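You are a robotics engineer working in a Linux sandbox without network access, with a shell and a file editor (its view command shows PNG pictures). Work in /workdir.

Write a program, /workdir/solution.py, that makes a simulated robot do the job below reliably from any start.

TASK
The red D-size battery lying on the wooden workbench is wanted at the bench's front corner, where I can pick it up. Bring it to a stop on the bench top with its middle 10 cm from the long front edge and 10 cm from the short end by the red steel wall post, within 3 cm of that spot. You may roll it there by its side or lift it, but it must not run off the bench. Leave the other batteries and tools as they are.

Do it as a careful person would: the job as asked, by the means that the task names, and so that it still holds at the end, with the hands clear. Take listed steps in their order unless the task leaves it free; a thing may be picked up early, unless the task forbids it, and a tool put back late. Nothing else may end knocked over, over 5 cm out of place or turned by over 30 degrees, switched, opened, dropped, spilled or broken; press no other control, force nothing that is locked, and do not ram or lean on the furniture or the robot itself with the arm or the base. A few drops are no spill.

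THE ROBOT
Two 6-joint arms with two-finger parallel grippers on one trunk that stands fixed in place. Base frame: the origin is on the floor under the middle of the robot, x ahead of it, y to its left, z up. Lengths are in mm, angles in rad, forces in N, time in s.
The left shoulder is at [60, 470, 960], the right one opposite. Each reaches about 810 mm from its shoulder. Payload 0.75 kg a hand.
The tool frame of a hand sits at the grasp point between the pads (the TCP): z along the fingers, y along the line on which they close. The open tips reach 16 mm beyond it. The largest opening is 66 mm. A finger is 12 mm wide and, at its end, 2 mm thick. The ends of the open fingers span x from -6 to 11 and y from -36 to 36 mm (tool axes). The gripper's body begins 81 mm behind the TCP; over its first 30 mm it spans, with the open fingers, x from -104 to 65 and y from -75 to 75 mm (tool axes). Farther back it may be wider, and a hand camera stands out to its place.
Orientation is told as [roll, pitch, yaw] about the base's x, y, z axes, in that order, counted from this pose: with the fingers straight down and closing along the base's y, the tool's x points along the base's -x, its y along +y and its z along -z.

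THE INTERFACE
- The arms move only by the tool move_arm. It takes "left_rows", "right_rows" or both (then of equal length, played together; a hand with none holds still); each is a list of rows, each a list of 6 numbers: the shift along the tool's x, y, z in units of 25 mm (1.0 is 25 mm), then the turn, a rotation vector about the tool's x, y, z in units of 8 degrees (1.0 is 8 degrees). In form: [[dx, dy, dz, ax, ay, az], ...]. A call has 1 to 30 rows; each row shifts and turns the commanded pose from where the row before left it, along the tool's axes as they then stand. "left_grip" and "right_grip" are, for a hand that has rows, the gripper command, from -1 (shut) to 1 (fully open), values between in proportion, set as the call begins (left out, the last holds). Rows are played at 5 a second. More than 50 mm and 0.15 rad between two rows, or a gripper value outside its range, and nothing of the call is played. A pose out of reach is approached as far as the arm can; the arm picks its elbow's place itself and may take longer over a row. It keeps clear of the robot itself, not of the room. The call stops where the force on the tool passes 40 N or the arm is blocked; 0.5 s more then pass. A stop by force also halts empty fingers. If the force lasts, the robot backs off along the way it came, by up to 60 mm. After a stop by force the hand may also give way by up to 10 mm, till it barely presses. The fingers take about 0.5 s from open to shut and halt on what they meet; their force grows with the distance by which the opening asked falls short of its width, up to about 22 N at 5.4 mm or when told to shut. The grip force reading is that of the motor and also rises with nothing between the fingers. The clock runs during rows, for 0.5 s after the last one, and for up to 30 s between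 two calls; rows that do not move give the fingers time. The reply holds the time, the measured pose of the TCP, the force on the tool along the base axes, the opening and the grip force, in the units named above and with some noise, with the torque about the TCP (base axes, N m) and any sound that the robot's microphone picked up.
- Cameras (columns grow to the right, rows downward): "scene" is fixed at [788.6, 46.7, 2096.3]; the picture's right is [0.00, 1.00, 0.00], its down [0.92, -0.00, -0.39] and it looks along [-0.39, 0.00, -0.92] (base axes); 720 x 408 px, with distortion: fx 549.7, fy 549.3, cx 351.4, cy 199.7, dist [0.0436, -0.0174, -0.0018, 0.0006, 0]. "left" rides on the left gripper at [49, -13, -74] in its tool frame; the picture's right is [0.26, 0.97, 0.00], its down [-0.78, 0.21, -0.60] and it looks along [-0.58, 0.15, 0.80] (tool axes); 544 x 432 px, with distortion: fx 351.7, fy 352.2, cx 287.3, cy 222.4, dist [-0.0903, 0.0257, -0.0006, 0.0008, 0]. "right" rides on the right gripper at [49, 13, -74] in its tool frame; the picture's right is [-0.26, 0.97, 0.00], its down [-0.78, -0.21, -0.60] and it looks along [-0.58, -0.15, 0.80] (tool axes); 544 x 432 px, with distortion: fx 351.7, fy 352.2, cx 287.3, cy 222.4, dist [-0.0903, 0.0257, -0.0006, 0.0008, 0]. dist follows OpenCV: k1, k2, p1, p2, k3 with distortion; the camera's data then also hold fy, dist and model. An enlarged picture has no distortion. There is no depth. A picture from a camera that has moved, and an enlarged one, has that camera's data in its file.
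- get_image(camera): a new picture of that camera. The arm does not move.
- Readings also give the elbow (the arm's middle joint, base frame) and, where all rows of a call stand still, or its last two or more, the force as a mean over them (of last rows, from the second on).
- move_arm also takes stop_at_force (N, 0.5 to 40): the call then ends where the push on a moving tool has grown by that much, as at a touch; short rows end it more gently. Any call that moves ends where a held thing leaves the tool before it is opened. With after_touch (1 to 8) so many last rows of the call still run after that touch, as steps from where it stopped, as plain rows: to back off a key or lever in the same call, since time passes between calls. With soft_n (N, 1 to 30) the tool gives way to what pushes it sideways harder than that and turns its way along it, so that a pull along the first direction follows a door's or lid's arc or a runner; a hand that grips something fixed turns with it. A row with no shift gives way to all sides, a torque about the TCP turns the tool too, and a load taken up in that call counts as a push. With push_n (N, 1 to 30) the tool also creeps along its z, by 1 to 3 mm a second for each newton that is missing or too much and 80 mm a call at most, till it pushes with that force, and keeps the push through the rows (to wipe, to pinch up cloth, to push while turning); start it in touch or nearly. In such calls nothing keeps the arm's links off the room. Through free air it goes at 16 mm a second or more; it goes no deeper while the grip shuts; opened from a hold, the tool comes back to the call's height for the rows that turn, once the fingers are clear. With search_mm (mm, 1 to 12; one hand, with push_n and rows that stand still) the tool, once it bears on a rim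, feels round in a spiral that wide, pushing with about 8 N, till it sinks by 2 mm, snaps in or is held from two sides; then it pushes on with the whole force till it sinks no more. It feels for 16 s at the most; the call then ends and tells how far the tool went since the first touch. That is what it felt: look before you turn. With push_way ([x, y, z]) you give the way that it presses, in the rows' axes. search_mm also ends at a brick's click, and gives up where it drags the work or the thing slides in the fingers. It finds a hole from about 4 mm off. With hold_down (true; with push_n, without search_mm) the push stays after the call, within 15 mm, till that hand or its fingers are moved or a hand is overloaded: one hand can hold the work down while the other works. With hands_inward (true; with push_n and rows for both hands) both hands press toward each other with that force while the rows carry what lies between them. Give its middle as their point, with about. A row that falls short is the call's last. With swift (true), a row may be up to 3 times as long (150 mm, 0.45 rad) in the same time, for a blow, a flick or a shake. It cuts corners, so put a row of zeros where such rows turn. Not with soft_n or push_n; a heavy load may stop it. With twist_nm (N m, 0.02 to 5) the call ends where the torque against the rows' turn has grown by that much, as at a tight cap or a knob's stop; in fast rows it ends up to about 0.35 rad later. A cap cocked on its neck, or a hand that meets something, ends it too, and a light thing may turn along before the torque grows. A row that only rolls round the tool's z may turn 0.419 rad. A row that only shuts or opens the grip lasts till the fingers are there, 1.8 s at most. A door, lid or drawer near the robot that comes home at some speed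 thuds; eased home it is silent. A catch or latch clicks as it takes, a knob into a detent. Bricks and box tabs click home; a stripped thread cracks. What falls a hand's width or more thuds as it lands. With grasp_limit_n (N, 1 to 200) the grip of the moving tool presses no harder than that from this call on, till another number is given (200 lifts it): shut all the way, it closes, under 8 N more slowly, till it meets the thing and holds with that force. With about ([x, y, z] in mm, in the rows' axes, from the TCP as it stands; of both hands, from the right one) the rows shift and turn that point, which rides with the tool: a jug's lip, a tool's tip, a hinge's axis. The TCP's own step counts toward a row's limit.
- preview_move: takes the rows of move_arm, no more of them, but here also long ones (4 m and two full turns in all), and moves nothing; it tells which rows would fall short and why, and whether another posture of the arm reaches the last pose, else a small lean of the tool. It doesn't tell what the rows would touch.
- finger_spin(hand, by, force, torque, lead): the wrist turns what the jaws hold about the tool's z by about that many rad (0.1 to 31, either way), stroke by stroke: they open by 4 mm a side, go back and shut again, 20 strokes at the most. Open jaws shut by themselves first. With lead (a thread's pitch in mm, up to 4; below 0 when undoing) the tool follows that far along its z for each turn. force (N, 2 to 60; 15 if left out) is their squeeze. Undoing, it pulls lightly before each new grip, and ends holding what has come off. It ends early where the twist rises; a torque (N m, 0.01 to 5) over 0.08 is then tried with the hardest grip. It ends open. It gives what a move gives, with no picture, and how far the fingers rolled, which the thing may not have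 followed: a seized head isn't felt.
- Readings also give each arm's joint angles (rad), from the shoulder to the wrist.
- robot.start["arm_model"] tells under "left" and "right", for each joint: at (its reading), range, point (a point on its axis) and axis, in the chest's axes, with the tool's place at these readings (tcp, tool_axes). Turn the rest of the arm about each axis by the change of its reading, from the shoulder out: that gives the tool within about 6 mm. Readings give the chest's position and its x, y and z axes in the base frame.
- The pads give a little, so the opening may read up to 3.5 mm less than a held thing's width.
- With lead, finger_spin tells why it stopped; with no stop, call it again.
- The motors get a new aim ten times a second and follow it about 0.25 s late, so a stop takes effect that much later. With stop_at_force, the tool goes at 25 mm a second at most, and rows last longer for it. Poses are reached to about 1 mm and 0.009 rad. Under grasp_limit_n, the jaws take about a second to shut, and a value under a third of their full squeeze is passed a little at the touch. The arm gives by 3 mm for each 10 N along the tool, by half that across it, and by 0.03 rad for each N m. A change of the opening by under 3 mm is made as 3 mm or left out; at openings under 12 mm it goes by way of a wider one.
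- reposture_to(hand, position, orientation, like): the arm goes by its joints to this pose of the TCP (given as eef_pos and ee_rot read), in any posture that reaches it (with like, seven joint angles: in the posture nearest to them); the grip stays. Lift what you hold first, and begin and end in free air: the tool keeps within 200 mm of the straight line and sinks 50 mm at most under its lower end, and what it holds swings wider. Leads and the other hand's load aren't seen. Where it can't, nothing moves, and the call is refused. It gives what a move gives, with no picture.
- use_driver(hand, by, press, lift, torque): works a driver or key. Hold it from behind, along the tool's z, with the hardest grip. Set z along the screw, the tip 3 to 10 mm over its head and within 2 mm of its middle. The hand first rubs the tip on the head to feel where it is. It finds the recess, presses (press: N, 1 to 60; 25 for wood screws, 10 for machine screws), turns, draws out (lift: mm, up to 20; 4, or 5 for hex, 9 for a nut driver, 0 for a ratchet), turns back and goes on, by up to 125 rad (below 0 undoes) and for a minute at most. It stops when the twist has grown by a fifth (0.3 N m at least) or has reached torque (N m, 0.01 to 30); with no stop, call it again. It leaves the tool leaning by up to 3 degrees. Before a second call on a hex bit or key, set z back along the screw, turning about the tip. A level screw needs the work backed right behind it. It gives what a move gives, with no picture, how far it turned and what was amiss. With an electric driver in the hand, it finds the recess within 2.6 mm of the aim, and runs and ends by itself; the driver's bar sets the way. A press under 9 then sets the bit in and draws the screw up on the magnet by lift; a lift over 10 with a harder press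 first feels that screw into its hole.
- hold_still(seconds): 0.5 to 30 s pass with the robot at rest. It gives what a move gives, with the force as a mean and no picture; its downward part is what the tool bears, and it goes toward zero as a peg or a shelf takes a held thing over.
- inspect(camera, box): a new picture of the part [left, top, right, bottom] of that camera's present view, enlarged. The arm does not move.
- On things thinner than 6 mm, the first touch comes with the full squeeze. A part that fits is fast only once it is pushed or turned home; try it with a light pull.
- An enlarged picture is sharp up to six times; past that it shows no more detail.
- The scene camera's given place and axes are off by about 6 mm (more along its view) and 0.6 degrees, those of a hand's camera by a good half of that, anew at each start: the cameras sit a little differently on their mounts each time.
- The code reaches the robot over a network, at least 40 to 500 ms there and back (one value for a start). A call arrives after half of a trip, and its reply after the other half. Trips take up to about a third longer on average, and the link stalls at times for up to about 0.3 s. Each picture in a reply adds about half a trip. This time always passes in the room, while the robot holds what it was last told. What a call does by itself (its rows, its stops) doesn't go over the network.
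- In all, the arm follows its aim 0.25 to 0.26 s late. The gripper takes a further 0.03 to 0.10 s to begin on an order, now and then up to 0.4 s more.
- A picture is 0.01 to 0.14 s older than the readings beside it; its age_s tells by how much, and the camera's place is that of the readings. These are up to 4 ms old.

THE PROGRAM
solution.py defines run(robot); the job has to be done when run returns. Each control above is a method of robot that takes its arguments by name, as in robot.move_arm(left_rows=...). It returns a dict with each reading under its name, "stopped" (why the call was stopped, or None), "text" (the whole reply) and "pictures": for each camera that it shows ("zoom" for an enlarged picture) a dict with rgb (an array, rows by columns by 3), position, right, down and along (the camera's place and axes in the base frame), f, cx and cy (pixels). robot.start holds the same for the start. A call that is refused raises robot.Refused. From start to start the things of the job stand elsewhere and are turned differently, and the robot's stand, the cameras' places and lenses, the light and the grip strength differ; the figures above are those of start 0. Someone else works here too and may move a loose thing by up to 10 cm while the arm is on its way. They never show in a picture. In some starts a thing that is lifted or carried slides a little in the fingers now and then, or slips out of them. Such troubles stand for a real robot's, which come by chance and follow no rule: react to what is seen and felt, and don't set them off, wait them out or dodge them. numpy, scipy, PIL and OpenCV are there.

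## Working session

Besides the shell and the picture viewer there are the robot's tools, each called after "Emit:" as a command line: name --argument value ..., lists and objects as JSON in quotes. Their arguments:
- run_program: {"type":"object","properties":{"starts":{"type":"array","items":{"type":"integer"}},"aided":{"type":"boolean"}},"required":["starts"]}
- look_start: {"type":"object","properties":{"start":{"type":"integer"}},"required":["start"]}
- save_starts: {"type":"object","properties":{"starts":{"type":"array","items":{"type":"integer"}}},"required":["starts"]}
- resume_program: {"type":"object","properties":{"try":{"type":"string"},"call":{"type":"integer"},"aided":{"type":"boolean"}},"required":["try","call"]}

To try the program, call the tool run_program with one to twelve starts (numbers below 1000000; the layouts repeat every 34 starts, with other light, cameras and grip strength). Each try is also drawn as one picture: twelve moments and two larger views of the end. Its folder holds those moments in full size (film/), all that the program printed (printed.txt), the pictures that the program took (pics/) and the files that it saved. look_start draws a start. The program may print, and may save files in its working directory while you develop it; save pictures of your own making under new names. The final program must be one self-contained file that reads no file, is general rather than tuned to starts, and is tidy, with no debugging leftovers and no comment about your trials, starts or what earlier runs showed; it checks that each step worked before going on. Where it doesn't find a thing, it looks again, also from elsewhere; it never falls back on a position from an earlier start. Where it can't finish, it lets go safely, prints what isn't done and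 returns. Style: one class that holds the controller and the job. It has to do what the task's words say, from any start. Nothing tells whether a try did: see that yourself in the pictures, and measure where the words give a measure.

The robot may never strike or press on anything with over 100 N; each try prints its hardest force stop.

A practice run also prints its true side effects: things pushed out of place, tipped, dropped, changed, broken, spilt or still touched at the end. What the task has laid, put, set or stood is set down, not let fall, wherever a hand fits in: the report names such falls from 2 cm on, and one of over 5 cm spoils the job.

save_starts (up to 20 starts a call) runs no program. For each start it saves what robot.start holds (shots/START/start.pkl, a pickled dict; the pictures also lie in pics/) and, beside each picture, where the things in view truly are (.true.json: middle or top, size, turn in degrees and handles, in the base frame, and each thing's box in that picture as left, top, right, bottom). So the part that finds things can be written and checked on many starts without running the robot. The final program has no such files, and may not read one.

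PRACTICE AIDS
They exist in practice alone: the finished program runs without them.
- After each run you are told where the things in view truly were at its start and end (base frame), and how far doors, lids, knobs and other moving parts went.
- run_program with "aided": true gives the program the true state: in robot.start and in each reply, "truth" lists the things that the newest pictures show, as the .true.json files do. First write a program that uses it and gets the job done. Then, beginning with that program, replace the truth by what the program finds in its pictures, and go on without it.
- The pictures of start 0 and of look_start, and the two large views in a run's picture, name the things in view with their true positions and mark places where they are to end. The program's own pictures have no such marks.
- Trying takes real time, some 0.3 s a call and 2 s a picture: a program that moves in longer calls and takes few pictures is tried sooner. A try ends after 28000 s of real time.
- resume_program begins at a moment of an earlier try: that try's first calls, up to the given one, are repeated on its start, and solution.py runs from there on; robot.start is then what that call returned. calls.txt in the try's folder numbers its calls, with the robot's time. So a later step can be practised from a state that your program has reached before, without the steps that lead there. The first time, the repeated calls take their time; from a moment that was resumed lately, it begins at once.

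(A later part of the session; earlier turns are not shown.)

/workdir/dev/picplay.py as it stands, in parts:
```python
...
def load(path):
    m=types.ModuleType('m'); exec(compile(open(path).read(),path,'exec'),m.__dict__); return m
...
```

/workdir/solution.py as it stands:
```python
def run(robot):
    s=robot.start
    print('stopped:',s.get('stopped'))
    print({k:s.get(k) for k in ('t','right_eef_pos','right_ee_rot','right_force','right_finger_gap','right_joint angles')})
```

View /workdir/runs/038_start232/film.png

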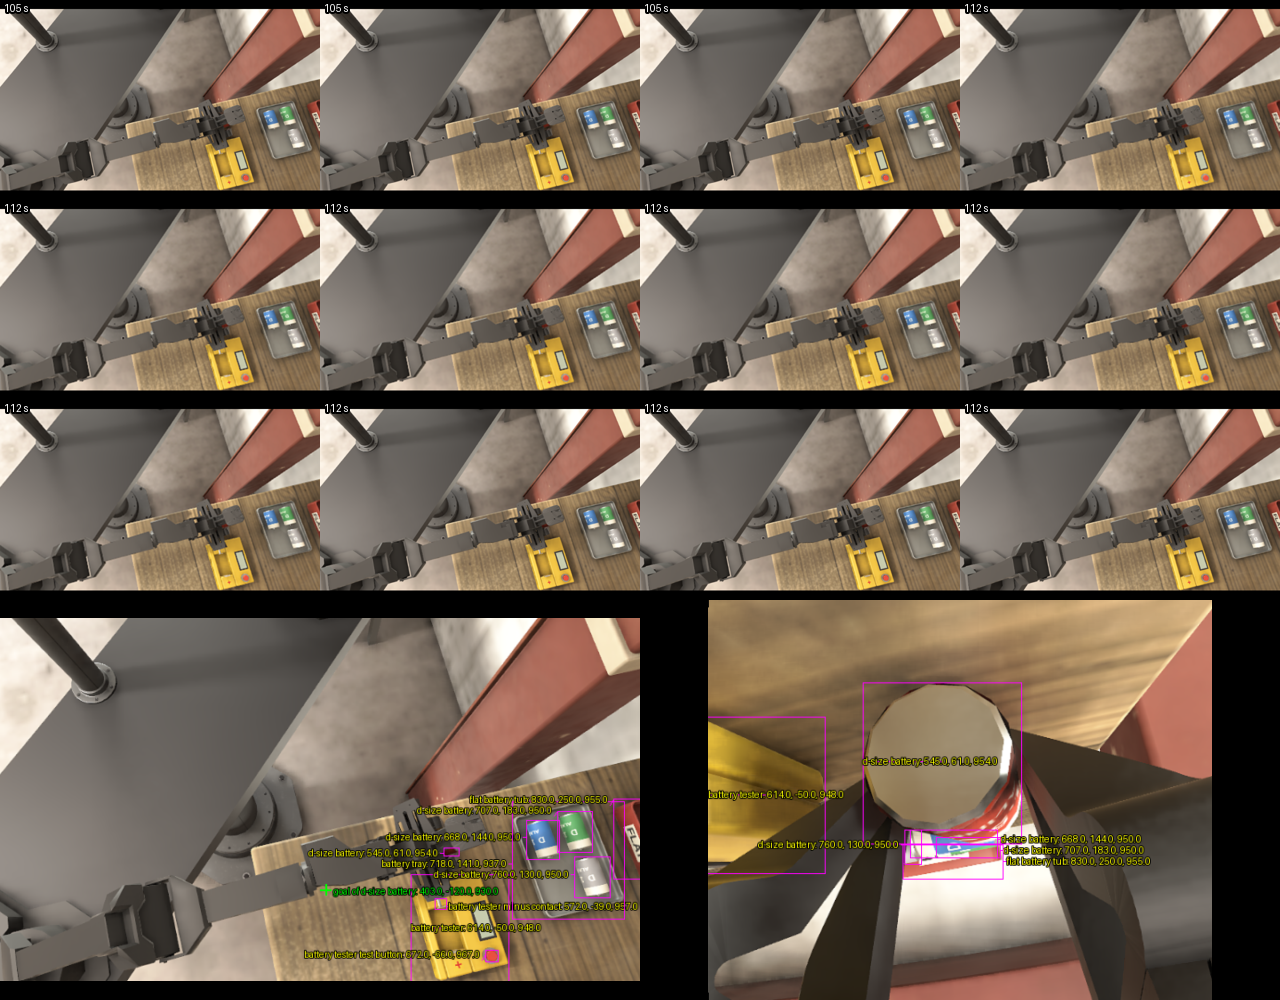

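Emit:
resume_program --try "035_start232" --call 44

```text
start 232: the program ran to its end; ended at 111 s after 0 calls; force stops 0; side effects: cell red is still touched; picture: runs/039_start232/film.png
truly, at the start (base frame, mm): d-size battery middle [481.0, -11.0, 946.0], turned 24.0 degrees; battery tester minus contact middle [572.0, -39.0, 957.0], slid to -0.0 (shut 0.0, open 8.0); battery tester middle [614.0, -50.0, 948.0], turned -45.0 degrees; battery tester test button middle [672.0, -66.0, 967.0], slid to -0.0 (shut 0.0, open 4.0); d-size battery middle [668.0, 144.0, 950.0], turned -45.0 degrees
truly, at the end (base frame, mm): d-size battery middle [549.0, 67.0, 964.0], turned 48.0 degrees; battery tester minus contact middle [572.0, -39.0, 957.0], slid to -0.0 (shut 0.0, open 8.0); battery tester middle [614.0, -50.0, 948.0], turned -45.0 degrees; d-size battery middle [668.0, 144.0, 950.0], turned -45.0 degrees; battery tester test button middle [672.0, -66.0, 967.0], slid to -0.0 (shut 0.0, open 4.0); battery tray middle [718.0, 141.0, 937.0], turned -135.0 degrees; d-size battery middle [707.0, 183.0, 950.0], turned -45.0 degrees; d-size battery middle [760.0, 130.0, 950.0], turned -45.0 degrees; flat battery tub middle [830.0, 250.0, 955.0], turned -135.0 degrees; nailing block middle [884.0, -148.0, 962.0], turned -45.0 degrees
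truly, parts that move: battery tester minus contact slides from 0 (shut) to 8 (open) mm: -0 at the start, -0 to -0 on the way, -0 at the end; battery tester test button slides from 0 (shut) to 4 (open) mm: -0 at the start, -0 to -0 on the way, -0 at the end
stopped: None
{'t': 110.6, 'right_eef_pos': [541.8, 61.7, 971.9], 'right_ee_rot': [-0.002, -0.796, 0.869], 'right_force': [-23.6, -25.7, -6.7], 'right_finger_gap': 32.2, 'right_joint angles': [0.827, 0.927, 0.0, 0.581, 0.037, 0.841, -0.054]}
```

```bash
cd /workdir && cp src/main.py solution.py && md5sum solution.py runs/035_start232/solution.py && python3 - <<'P'
import glob,re,pickle,json,numpy as np
for d in sorted(glob.glob('runs/03[345]_start*')):
    seq=''.join({'move_arm':'m','get_image':'I','inspect':'Z','hold_still':'h'}[l.split()[-1]] for l in open(d+'/calls.txt') if l.strip())
    parts=[p for p in seq.split('I') if p.count('m')>=5]
    lost=[len(p) for p in parts if 'h' not in p and not p.startswith('Z')]
    placed=[len(p) for p in parts if 'h' in p]
    print(d[5:],'placed',placed,'other long runs',lost)
P
```

```text
1ed32e0967ad4cebe71a43b908000062  solution.py
1ed32e0967ad4cebe71a43b908000062  runs/035_start232/solution.py
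033_start204 placed [22] other long runs [5]
033_start205 placed [20] other long runs [5, 8]
033_start206 placed [21] other long runs []
033_start207 placed [21] other long runs [5]
033_start208 placed [21] other long runs [7]
033_start209 placed [22] other long runs []
033_start210 placed [22] other long runs [5]
033_start211 placed [18] other long runs []
033_start212 placed [22] other long runs []
033_start213 placed [23] other long runs []
033_start214 placed [19] other long runs [5, 9]
033_start215 placed [20] other long runs [5]
034_start216 placed [20] other long runs []
034_start217 placed [22] other long runs []
034_start218 placed [22] other long runs [5]
034_start219 placed [22] other long runs []
034_start220 placed [19] other long runs [5]
034_start221 placed [22] other long runs []
034_start222 placed [22] other long runs []
034_start223 placed [22] other long runs []
034_start224 placed [22] other long runs [9, 7]
034_start225 placed [23] other long runs []
034_start226 placed [21] other long runs [5]
035_start227 placed [20] other long runs []
035_start228 placed [22] other long runs []
035_start229 placed [23] other long runs [5]
035_start230 placed [21] other long runs [5]
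035_start231 placed [23] other long runs []
035_start232 placed [26] other long runs []
035_start233 placed [20] other long runs []
035_start234 placed [23] other long runs []
035_start235 placed [22] other long runs []
035_start236 placed [21] other long runs []
035_start237 placed [21] other long runs [5]
```

```bash
cd /workdir && python3 - <<'P'
import glob,re,json,os,numpy as np
from PIL import Image,ImageDraw
rows=[]
for d in sorted(glob.glob('runs/03[345]_start*')):
    calls=[l.split() for l in open(d+'/calls.txt') if l.strip()]
    pics=sorted(p for p in glob.glob(d+'/pics/*.png') if not os.path.basename(p).startswith('000'))
    idx=[i for i,c in enumerate(calls) if c[-1] in('get_image','inspect')]
    assert len(idx)==len(pics),(d,len(idx),len(pics))
    prev=-1
    for k,i in enumerate(idx):
        between=[c[-1] for c in calls[prev+1:i]]
        if between.count('move_arm')>=5 and 'hold_still' not in between and k>0:
            a,b=pics[k-1],pics[k]
            pa,pb=(json.load(open(p[:-4]+'.json'))['position'] for p in (a,b))
            low = 'scene' not in a and 'zoom' not in a and 'scene' not in b
            print(d[5:],len(between),'calls',prev+1,i+1,os.path.basename(a),np.round(pa),os.path.basename(b),np.round(pb))
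            if len(between)>=7: rows.append((d[5:],a,b))
        prev=i
W,H=326,259
sheet=Image.new('RGB',(W*len(rows),2*H))
for j,(n,a,b) in enumerate(rows):
    for r,p in enumerate((a,b)):
        sheet.paste(Image.open(p).resize((W,H)),(j*W,r*H))
        ImageDraw.Draw(sheet).text((j*W+4,r*H+4),n+' '+os.path.basename(p),fill=(0,255,0))
sheet.save('dev/regrip.png')
P
```

```text
033_start204 5 calls 24 30 033_right.png [ 427.  -95. 1116.] 042_left.png [ 394.   41. 1117.]
033_start205 5 calls 25 31 035_right.png [ 411. -121. 1118.] 045_left.png [ 377.    0. 1113.]
033_start205 8 calls 55 64 075_left.png [ 519.  197. 1007.] 086_left.png [ 465.  187. 1043.]
033_start207 5 calls 25 31 035_right.png [ 420. -109. 1121.] 044_left.png [ 382.   10. 1114.]
033_start208 7 calls 33 41 044_left.png [ 344.  286. 1053.] 054_left.png [ 345.  254. 1088.]
033_start210 5 calls 27 33 037_right.png [ 415. -111. 1122.] 046_left.png [ 378.   13. 1113.]
033_start214 5 calls 26 32 036_right.png [ 408. -125. 1131.] 046_left.png [ 375.    4. 1114.]
033_start214 9 calls 55 65 075_left.png [ 368.  113. 1035.] 086_left.png [ 339.   76. 1070.]
033_start215 5 calls 24 30 031_right.png [ 466. -132. 1122.] 041_left.png [ 426.   22. 1112.]
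034_start218 5 calls 25 31 034_right.png [ 456. -170. 1130.] 044_left.png [ 400.   -5. 1114.]
034_start220 5 calls 27 33 037_right.png [ 427. -148. 1125.] 047_left.png [ 397.   -3. 1113.]
034_start224 9 calls 39 49 052_right.png [ 438. -118. 1042.] 065_right.png [ 386. -130. 1079.]
034_start224 7 calls 53 61 069_right.png [ 399. -114. 1044.] 079_right.png [ 346. -127. 1080.]
034_start226 5 calls 25 31 035_right.png [ 441. -142. 1120.] 045_left.png [ 397.   -4. 1112.]
035_start229 5 calls 24 30 033_right.png [ 428.  -98. 1114.] 042_left.png [ 413.   30. 1116.]
035_start230 5 calls 26 32 035_right.png [ 440. -173. 1135.] 045_left.png [3.960e+02 1.000e+00 1.112e+03]
035_start237 5 calls 25 31 034_right.png [ 397. -104. 1132.] 043_left.png [ 378.    3. 1113.]
```

View /workdir/dev/regrip.png

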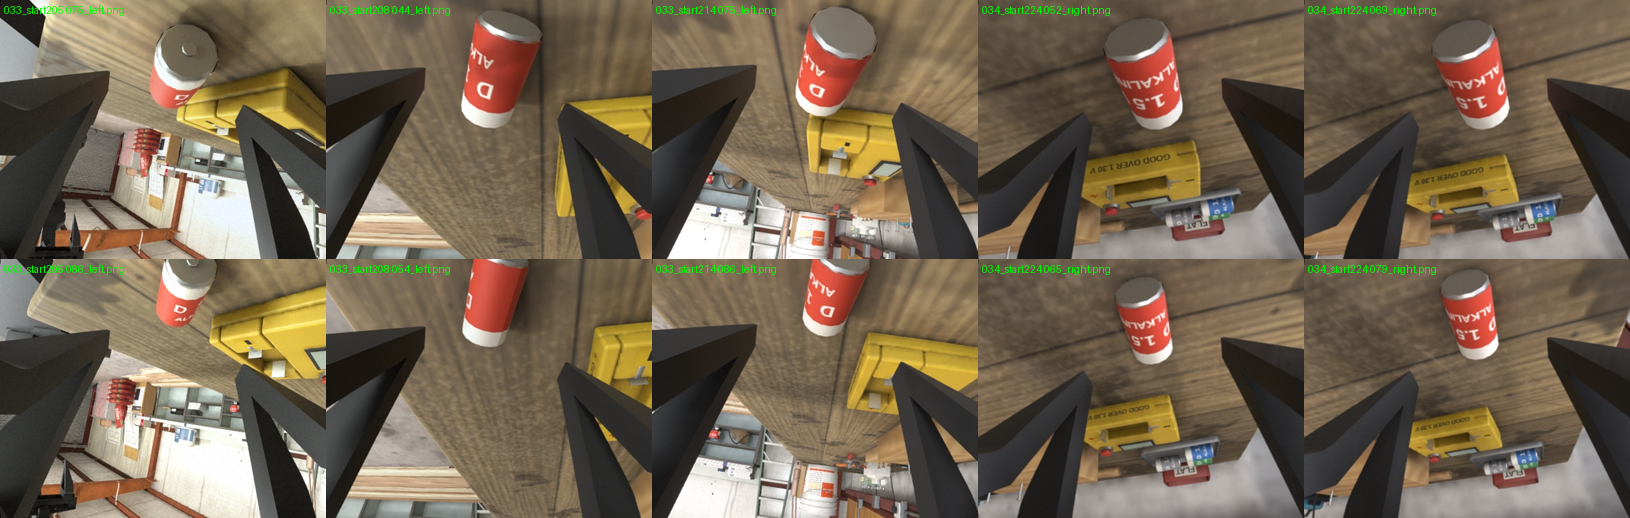

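Emit:
run_program --starts '[1003,2719,5051,8128,14142,27182,31415,57721,161803,662607]'

```text
start 1003: the program ran to its end; ended at 139 s after 70 calls; force stops 0; side effects: none; picture: runs/040_start1003/film.png
truly, at the start (base frame, mm): d-size battery middle [468.0, -28.0, 946.0], turned -158.0 degrees; battery tester minus contact middle [672.0, 32.0, 957.0], slid to -0.0 (shut 0.0, open 8.0)
truly, at the end (base frame, mm): d-size battery middle [486.0, -129.0, 946.0], turned -134.0 degrees
truly, parts that move: battery tester minus contact slides from 0 (shut) to 8 (open) mm: -0 at the start, -0 to -0 on the way, -0 at the end; battery tester test button slides from 0 (shut) to 4 (open) mm: -0 at the start, -0 to -0 on the way, -0 at the end; left nail slides from 0 (shut) to 26 (open) mm: 0 at the start, 0 to 0 on the way, 0 at the end
Done: the battery rests 9 mm from the spot; the hands are clear.

start 2719: the program ran to its end; ended at 237 s after 92 calls; force stops 0; side effects: none; picture: runs/040_start2719/film.png
truly, at the start (base frame, mm): d-size battery middle [508.0, 91.0, 946.0], turned -94.0 degrees; battery tester minus contact middle [549.0, 10.0, 957.0], slid to -0.0 (shut 0.0, open 8.0); battery tester middle [592.0, -2.0, 948.0], turned -45.0 degrees; battery tester test button middle [650.0, -18.0, 967.0], slid to -0.0 (shut 0.0, open 4.0)
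truly, at the end (base frame, mm): d-size battery middle [373.0, -87.0, 946.0], turned -121.0 degrees; main bench top top [1131.0, -424.0, 930.0], turned -135.0 degrees
truly, parts that move: battery tester minus contact slides from 0 (shut) to 8 (open) mm: -0 at the start, -0 to -0 on the way, -0 at the end; battery tester test button slides from 0 (shut) to 4 (open) mm: -0 at the start, -0 to -0 on the way, -0 at the end; left nail slides from 0 (shut) to 26 (open) mm: 0 at the start, 0 to 0 on the way, 0 at the end; middle nail slides from 0 (shut) to 26 (open) mm: 0 at the start, 0 to 0 on the way, 0 at the end
Done: the battery rests 1 mm from the spot; the hands are clear.

start 5051: the program ran to its end; ended at 174 s after 76 calls; force stops 0; side effects: none; picture: runs/040_start5051/film.png
truly, at the start (base frame, mm): d-size battery middle [457.0, -45.0, 946.0], turned 44.0 degrees; battery tester minus contact middle [587.0, 47.0, 957.0], slid to -0.0 (shut 0.0, open 8.0); battery tester middle [629.0, 35.0, 948.0], turned -45.0 degrees; battery tester test button middle [687.0, 20.0, 967.0], slid to -0.0 (shut 0.0, open 4.0)
truly, at the end (base frame, mm): d-size battery middle [408.0, -124.0, 946.0], turned 44.0 degrees; main bench top top [1167.0, -460.0, 930.0], turned -135.0 degrees
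truly, parts that move: battery tester minus contact slides from 0 (shut) to 8 (open) mm: -0 at the start, -0 to -0 on the way, -0 at the end; battery tester test button slides from 0 (shut) to 4 (open) mm: -0 at the start, -0 to -0 on the way, -0 at the end; left nail slides from 0 (shut) to 26 (open) mm: 0 at the start, 0 to 0 on the way, 0 at the end; middle nail slides from 0 (shut) to 26 (open) mm: 0 at the start, 0 to 0 on the way, 0 at the end
Done: the battery rests 3 mm from the spot; the hands are clear.

start 8128: the program ran to its end; ended at 122 s after 59 calls; force stops 0; side effects: none; picture: runs/040_start8128/film.png
truly, at the start (base frame, mm): d-size battery middle [409.0, 265.0, 946.0], turned 63.0 degrees; battery tester minus contact middle [431.0, 353.0, 957.0], slid to -0.0 (shut 0.0, open 8.0); battery tester middle [470.0, 375.0, 948.0], turned 0.0 degrees; d-size battery middle [370.0, 551.0, 950.0], turned 0.0 degrees; battery tester test button middle [522.0, 405.0, 967.0], slid to -0.0 (shut 0.0, open 4.0); d-size battery middle [370.0, 606.0, 950.0], turned 0.0 degrees; battery tray middle [408.0, 583.0, 937.0], turned -90.0 degrees; d-size battery middle [445.0, 606.0, 950.0], turned 0.0 degrees; left nail middle [660.0, 520.0, 1001.0], slid to 0.0 (shut 0.0, open 26.0); flat battery tub middle [410.0, 740.0, 955.0], turned -90.0 degrees
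truly, at the end (base frame, mm): d-size battery middle [369.0, 204.0, 946.0], turned 62.0 degrees; battery tester minus contact middle [431.0, 353.0, 957.0], slid to -0.0 (shut 0.0, open 8.0); d-size battery middle [370.0, 551.0, 950.0], turned 0.0 degrees; battery tester middle [470.0, 375.0, 948.0], turned 0.0 degrees; battery tester test button middle [522.0, 405.0, 967.0], slid to -0.0 (shut 0.0, open 4.0); d-size battery middle [370.0, 606.0, 950.0], turned 0.0 degrees; battery tray middle [408.0, 583.0, 937.0], turned -90.0 degrees; d-size battery middle [445.0, 606.0, 950.0], turned 0.0 degrees
truly, parts that move: battery tester minus contact slides from 0 (shut) to 8 (open) mm: -0 at the start, -0 to -0 on the way, -0 at the end; battery tester test button slides from 0 (shut) to 4 (open) mm: -0 at the start, -0 to -0 on the way, -0 at the end; left nail slides from 0 (shut) to 26 (open) mm: 0 at the start, 0 to 0 on the way, 0 at the end
Done: the battery rests 4 mm from the spot; the hands are clear.

start 14142: the program ran to its end; ended at 130 s after 63 calls; force stops 0; side effects: none; picture: runs/040_start14142/film.png
truly, at the start (base frame, mm): d-size battery middle [320.0, 278.0, 946.0], turned 92.0 degrees; main bench top top [1150.0, 500.0, 930.0], turned -90.0 degrees; battery tester minus contact middle [385.0, 448.0, 957.0], slid to -0.0 (shut 0.0, open 8.0); battery tester middle [424.0, 470.0, 948.0], turned 0.0 degrees; battery tester test button middle [476.0, 500.0, 967.0], slid to -0.0 (shut 0.0, open 4.0); d-size battery middle [324.0, 646.0, 950.0], turned 0.0 degrees; battery tray middle [362.0, 678.0, 937.0], turned -90.0 degrees; d-size battery middle [324.0, 701.0, 950.0], turned 0.0 degrees; d-size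 battery middle [399.0, 701.0, 950.0], turned 0.0 degrees; left nail middle [660.0, 520.0, 1001.0], slid to 0.0 (shut 0.0, open 26.0); middle nail middle [730.0, 520.0, 1001.0], slid to 0.0 (shut 0.0, open 26.0); nailing block middle [730.0, 520.0, 962.0], turned 0.0 degrees
truly, at the end (base frame, mm): d-size battery middle [374.0, 198.0, 946.0], turned 64.0 degrees; main bench top top [1150.0, 500.0, 930.0], turned -90.0 degrees; battery tester middle [424.0, 470.0, 948.0], turned 0.0 degrees; battery tester test button middle [476.0, 500.0, 967.0], slid to -0.0 (shut 0.0, open 4.0); d-size battery middle [324.0, 646.0, 950.0], turned 0.0 degrees
truly, parts that move: battery tester minus contact slides from 0 (shut) to 8 (open) mm: -0 at the start, -0 to -0 on the way, -0 at the end; battery tester test button slides from 0 (shut) to 4 (open) mm: -0 at the start, -0 to -0 on the way, -0 at the end; left nail slides from 0 (shut) to 26 (open) mm: 0 at the start, 0 to 0 on the way, 0 at the end; middle nail slides from 0 (shut) to 26 (open) mm: 0 at the start, 0 to 0 on the way, 0 at the end
Done: the battery rests 4 mm from the spot; the hands are clear.

start 27182: the program ran to its end; ended at 248 s after 85 calls; force stops 0; side effects: none; picture: runs/040_start27182/film.png
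truly, at the start (base frame, mm): d-size battery middle [480.0, -67.0, 946.0], turned -32.0 degrees; battery tester minus contact middle [593.0, -17.0, 957.0], slid to -0.0 (shut 0.0, open 8.0); battery tester middle [636.0, -29.0, 948.0], turned -45.0 degrees; battery tester test button middle [694.0, -45.0, 967.0], slid to -0.0 (shut 0.0, open 4.0); d-size battery middle [690.0, 166.0, 950.0], turned -45.0 degrees
truly, at the end (base frame, mm): d-size battery middle [419.0, -116.0, 946.0], turned -55.0 degrees
truly, parts that move: battery tester minus contact slides from 0 (shut) to 8 (open) mm: -0 at the start, -0 to -0 on the way, -0 at the end; battery tester test button slides from 0 (shut) to 4 (open) mm: -0 at the start, -0 to -0 on the way, -0 at the end; left nail slides from 0 (shut) to 26 (open) mm: 0 at the start, 0 to 0 on the way, 0 at the end; middle nail slides from 0 (shut) to 26 (open) mm: 0 at the start, 0 to 0 on the way, 0 at the end
Done: the battery rests 13 mm from the spot; the hands are clear.

start 31415: the program ran to its end; ended at 206 s after 82 calls; force stops 0; side effects: none; picture: runs/040_start31415/film.png
truly, at the start (base frame, mm): d-size battery middle [508.0, 91.0, 946.0], turned -94.0 degrees; battery tester minus contact middle [549.0, 10.0, 957.0], slid to -0.0 (shut 0.0, open 8.0); battery tester middle [592.0, -2.0, 948.0], turned -45.0 degrees; battery tester test button middle [650.0, -18.0, 967.0], slid to -0.0 (shut 0.0, open 4.0)
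truly, at the end (base frame, mm): d-size battery middle [368.0, -91.0, 946.0], turned -79.0 degrees
truly, parts that move: battery tester minus contact slides from 0 (shut) to 8 (open) mm: -0 at the start, -0 to -0 on the way, -0 at the end; battery tester test button slides from 0 (shut) to 4 (open) mm: -0 at the start, -0 to -0 on the way, -0 at the end; left nail slides from 0 (shut) to 26 (open) mm: 0 at the start, 0 to 0 on the way, 0 at the end; middle nail slides from 0 (shut) to 26 (open) mm: 0 at the start, 0 to 0 on the way, 0 at the end
Done: the battery rests 2 mm from the spot; the hands are clear.

start 57721: the program ran to its end; ended at 122 s after 61 calls; force stops 0; side effects: none; picture: runs/040_start57721/film.png
truly, at the start (base frame, mm): d-size battery middle [328.0, 331.0, 946.0], turned 10.0 degrees; battery tester minus contact middle [403.0, 448.0, 957.0], slid to -0.0 (shut 0.0, open 8.0); battery tester middle [442.0, 470.0, 948.0], turned 0.0 degrees; battery tester test button middle [494.0, 500.0, 967.0], slid to -0.0 (shut 0.0, open 4.0); d-size battery middle [342.0, 646.0, 950.0], turned 0.0 degrees; battery tray middle [380.0, 678.0, 937.0], turned -90.0 degrees; d-size battery middle [342.0, 701.0, 950.0], turned 0.0 degrees; left nail middle [660.0, 520.0, 1001.0], slid to 0.0 (shut 0.0, open 26.0); d-size battery middle [417.0, 701.0, 950.0], turned 0.0 degrees
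truly, at the end (base frame, mm): d-size battery middle [376.0, 199.0, 946.0], turned 10.0 degrees; battery tester minus contact middle [403.0, 448.0, 957.0], slid to -0.0 (shut 0.0, open 8.0); battery tester middle [442.0, 470.0, 948.0], turned 0.0 degrees; battery tester test button middle [494.0, 500.0, 967.0], slid to -0.0 (shut 0.0, open 4.0)
truly, parts that move: battery tester minus contact slides from 0 (shut) to 8 (open) mm: -0 at the start, -0 to -0 on the way, -0 at the end; battery tester test button slides from 0 (shut) to 4 (open) mm: -0 at the start, -0 to -0 on the way, -0 at the end; left nail slides from 0 (shut) to 26 (open) mm: 0 at the start, 0 to 0 on the way, 0 at the end
Done: the battery rests 4 mm from the spot; the hands are clear.

start 161803: the program ran to its end; ended at 147 s after 66 calls; force stops 0; side effects: none; picture: runs/040_start161803/film.png
truly, at the start (base frame, mm): d-size battery middle [370.0, 271.0, 946.0], turned 24.0 degrees; battery tester minus contact middle [431.0, 347.0, 957.0], slid to -0.0 (shut 0.0, open 8.0); battery tester middle [470.0, 369.0, 948.0], turned 0.0 degrees; d-size battery middle [370.0, 545.0, 950.0], turned 0.0 degrees; battery tester test button middle [522.0, 399.0, 967.0], slid to -0.0 (shut 0.0, open 4.0); d-size battery middle [370.0, 600.0, 950.0], turned 0.0 degrees; battery tray middle [408.0, 577.0, 937.0], turned -90.0 degrees; d-size battery middle [445.0, 600.0, 950.0], turned 0.0 degrees; left nail middle [660.0, 520.0, 1001.0], slid to 0.0 (shut 0.0, open 26.0); flat battery tub middle [410.0, 734.0, 955.0], turned -90.0 degrees; middle nail middle [730.0, 520.0, 1001.0], slid to 0.0 (shut 0.0, open 26.0); nailing block middle [730.0, 520.0, 962.0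], turned 0.0 degrees
truly, at the end (base frame, mm): d-size battery middle [372.0, 201.0, 946.0], turned -21.0 degrees; battery tester minus contact middle [431.0, 347.0, 957.0], slid to -0.0 (shut 0.0, open 8.0); d-size battery middle [370.0, 545.0, 950.0], turned 0.0 degrees; battery tester middle [470.0, 369.0, 948.0], turned 0.0 degrees; battery tester test button middle [522.0, 399.0, 967.0], slid to -0.0 (shut 0.0, open 4.0); d-size battery middle [370.0, 600.0, 950.0], turned 0.0 degrees; battery tray middle [408.0, 577.0, 937.0], turned -90.0 degrees; d-size battery middle [445.0, 600.0, 950.0], turned 0.0 degrees
truly, parts that move: battery tester minus contact slides from 0 (shut) to 8 (open) mm: -0 at the start, -0 to -0 on the way, -0 at the end; battery tester test button slides from 0 (shut) to 4 (open) mm: -0 at the start, -0 to -0 on the way, -0 at the end; left nail slides from 0 (shut) to 26 (open) mm: 0 at the start, 0 to 0 on the way, 0 at the end; middle nail slides from 0 (shut) to 26 (open) mm: 0 at the start, 0 to 0 on the way, 0 at the end
Done: the battery rests 1 mm from the spot; the hands are clear.

start 662607: the program ran to its end; ended at 150 s after 69 calls; force stops 0; side effects: none; picture: runs/040_start662607/film.png
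truly, at the start (base frame, mm): d-size battery middle [489.0, -75.0, 946.0], turned -70.0 degrees; battery tester minus contact middle [627.0, -54.0, 957.0], slid to -0.0 (shut 0.0, open 8.0); battery tester middle [670.0, -66.0, 948.0], turned -45.0 degrees
truly, at the end (base frame, mm): d-size battery middle [441.0, -155.0, 946.0], turned -119.0 degrees
truly, parts that move: battery tester minus contact slides from 0 (shut) to 8 (open) mm: -0 at the start, -0 to -0 on the way, -0 at the end; battery tester test button slides from 0 (shut) to 4 (open) mm: -0 at the start, -0 to -0 on the way, -0 at the end; left nail slides from 0 (shut) to 26 (open) mm: 0 at the start, 0 to 0 on the way, 0 at the end; middle nail slides from 0 (shut) to 26 (open) mm: 0 at the start, 0 to 0 on the way, 0 at the end
Done: the battery rests 1 mm from the spot; the hands are clear.
```

```bash
cd /workdir && md5sum solution.py && python3 -c "
import pickle
g=pickle.load(open('dev/goals.pkl','rb'))
for s in [1003, 2719, 5051, 8128, 14142, 27182, 31415, 57721, 161803, 662607]: print(s, s%34, [round(float(v)) for v in g[s%34]])
"
```

```text
1ed32e0967ad4cebe71a43b908000062  solution.py
1003 17 [474, -120]
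2719 33 [368, -85]
5051 19 [403, -120]
8128 2 [370, 200]
14142 32 [370, 200]
27182 16 [403, -120]
31415 33 [368, -85]
57721 23 [370, 200]
161803 31 [370, 200]
662607 15 [438, -156]
```

```bash
cd /workdir && python3 - <<'P'
import glob,re,json,os,numpy as np
from PIL import Image,ImageDraw
rows=[]
for d in sorted(glob.glob('runs/040_start*')):
    calls=[l.split() for l in open(d+'/calls.txt') if l.strip()]
    seq=''.join({'move_arm':'m','get_image':'I','inspect':'Z','hold_still':'h'}[c[-1]] for c in calls)
    print(d[5:].ljust(16),seq)
    pics=sorted(p for p in glob.glob(d+'/pics/*.png') if not os.path.basename(p).startswith('000'))
    idx=[i for i,c in enumerate(calls) if c[-1] in('get_image','inspect')]
    prev=-1
    for k,i in enumerate(idx):
        between=[c[-1] for c in calls[prev+1:i]]
        odd = between.count('move_arm')>=6 and 'hold_still' not in between and k>0
        far = between.count('move_arm')>=6 and d.endswith(('start1003','start27182'))
        if odd or far:
            print('     ',len(between),'calls',prev+1,i+1,'released' if 'hold_still' in between else 'no release')
            rows.append((d[9:],pics[k-1],pics[k]))
        prev=i
W,H=272,216
sheet=Image.new('RGB',(W*len(rows),2*H))
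for j,(n,a,b) in enumerate(rows):
    for r,p in enumerate((a,b)):
        sheet.paste(Image.open(p).resize((W,H)),(j*W,r*H))
        ImageDraw.Draw(sheet).text((j*W+4,r*H+4),n+' '+os.path.basename(p),fill=(0,255,0))
sheet.save('dev/regrip.png')
P
```

```text
040_start1003    mmmIZmmmImImImImImImImImImmImImImImImImImImmmmmmmmmmmmmmmmmmmmhmIhImIZ
      22 calls 42 65 released
040_start14142   mmIZmmmImImImmImImImImImImmImImImImImmmmmmmmmmmmmmmmmmhmIhImmIZ
040_start161803  mmIZmmmImImImmImImImImImImmImImImImImImmmmmmmmmmmmmmmmmmmmhmIhImIZ
040_start27182   mmmIZmmmImImImmImImImImImImmmmmImImImImImImImImImImImImmmmmmmmImmmmmImImmmmmmmIhImmIZ
      8 calls 54 63 no release
      7 calls 71 79 no release
040_start2719    mmIZmmmImImImmImImImImImImmmmmImImImImImImImImImmImImmmmmImmImmmmmmmmmmmmmmmmmmmmmhmmIhImmIZ
040_start31415   mmIZmmmImImImmImImImImImImmmmmImImImImImImImImImmImImImmmmmmmmmmmmmmmmmmmhmIhImmIZ
040_start5051    mmmIZmmmImImImmImImImImImImImImImImImmIZmmImImmImmmmmmmmmmmmmmmmmmmmhmIhImIZ
040_start57721   mmIZmmmImImmImmImImImImImImmImImImmmmmmmmmmmmmmmmmmmmhmIhImIZ
040_start662607  mmmIZmmmImImImmImImImImImImImmImmImImmImmmmmmmmmmmmmmmmmmmmhmmIhImmIZ
040_start8128    mmIZmmmImImImmImImImImImImmImImImmmmmmmmmmmmmmmmmmhmIhImmIZ
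```

View /workdir/dev/regrip.png

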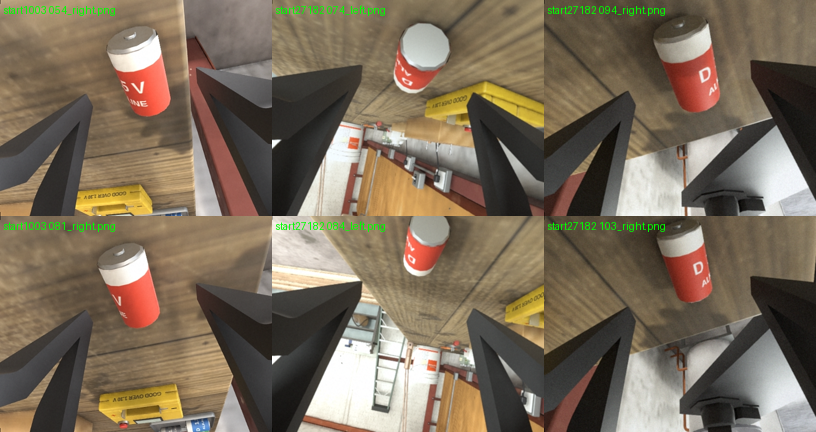

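View /workdir/runs/040_start27182/film.png

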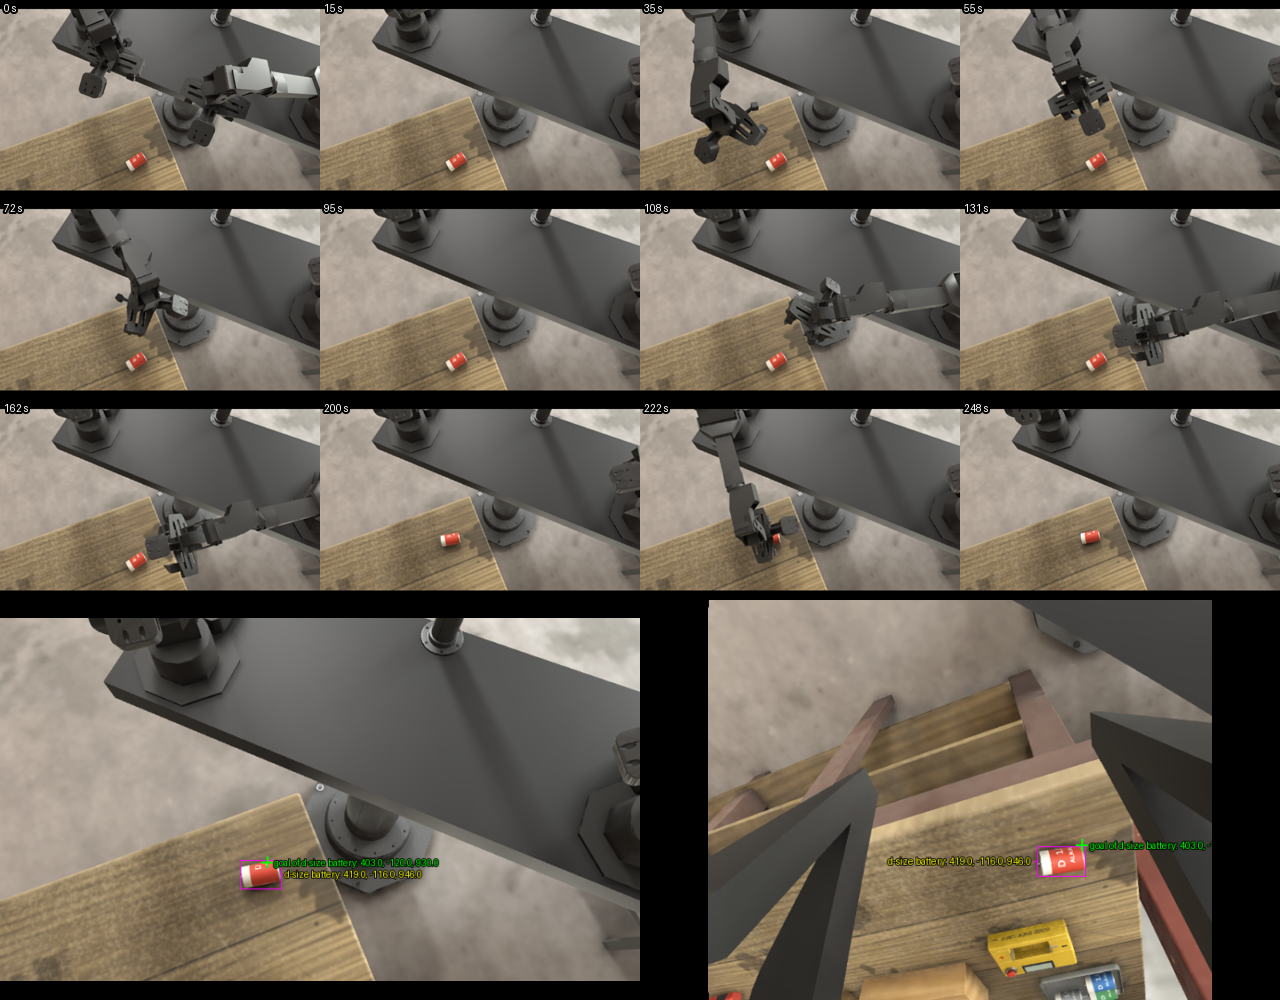

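```bash
cd /workdir && python3 - <<'P'
import glob,json,os,numpy as np
from PIL import Image,ImageDraw
d='runs/040_start2719'
pics=sorted(p for p in glob.glob(d+'/pics/*.png') if not os.path.basename(p).startswith('000'))[-10:-2]
W,H=272,216
sheet=Image.new('RGB',(W*4,2*H))
for j,p in enumerate(pics):
    print(os.path.basename(p),np.round(json.load(open(p[:-4]+'.json'))['position']))
    sheet.paste(Image.open(p).resize((W,H)),(j%4*W,j//4*H))
    ImageDraw.Draw(sheet).text((j%4*W+4,j//4*H+4),os.path.basename(p),fill=(0,255,0))
sheet.save('dev/regrip.png')
P
md5sum solution.py src/main.py; python3 -m py_compile solution.py && grep -nE "open\(|truth|pickle|start ?[0-9]+" solution.py; echo checked
```

```text
061_left.png [ 323.   13. 1116.]
064_left.png [ 314.  -55. 1119.]
068_left.png [ 412.  148. 1110.]
071_left.png [ 502.  209. 1049.]
079_right.png [ 385.  -70. 1029.]
082_right.png [ 392.  -66. 1017.]
111_right.png [ 294. -184. 1027.]
113_right.png [ 294. -184. 1027.]
1ed32e0967ad4cebe71a43b908000062  solution.py
1ed32e0967ad4cebe71a43b908000062  src/main.py
checked
```

View /workdir/dev/regrip.png

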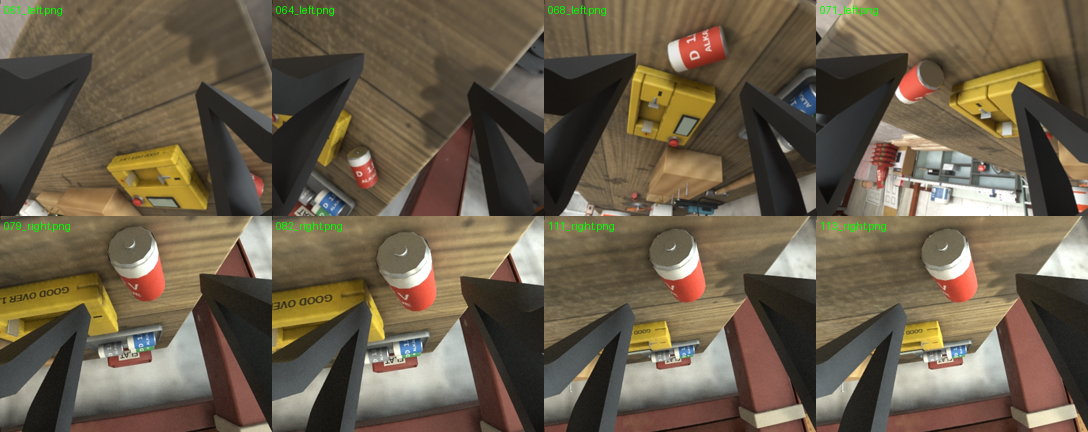

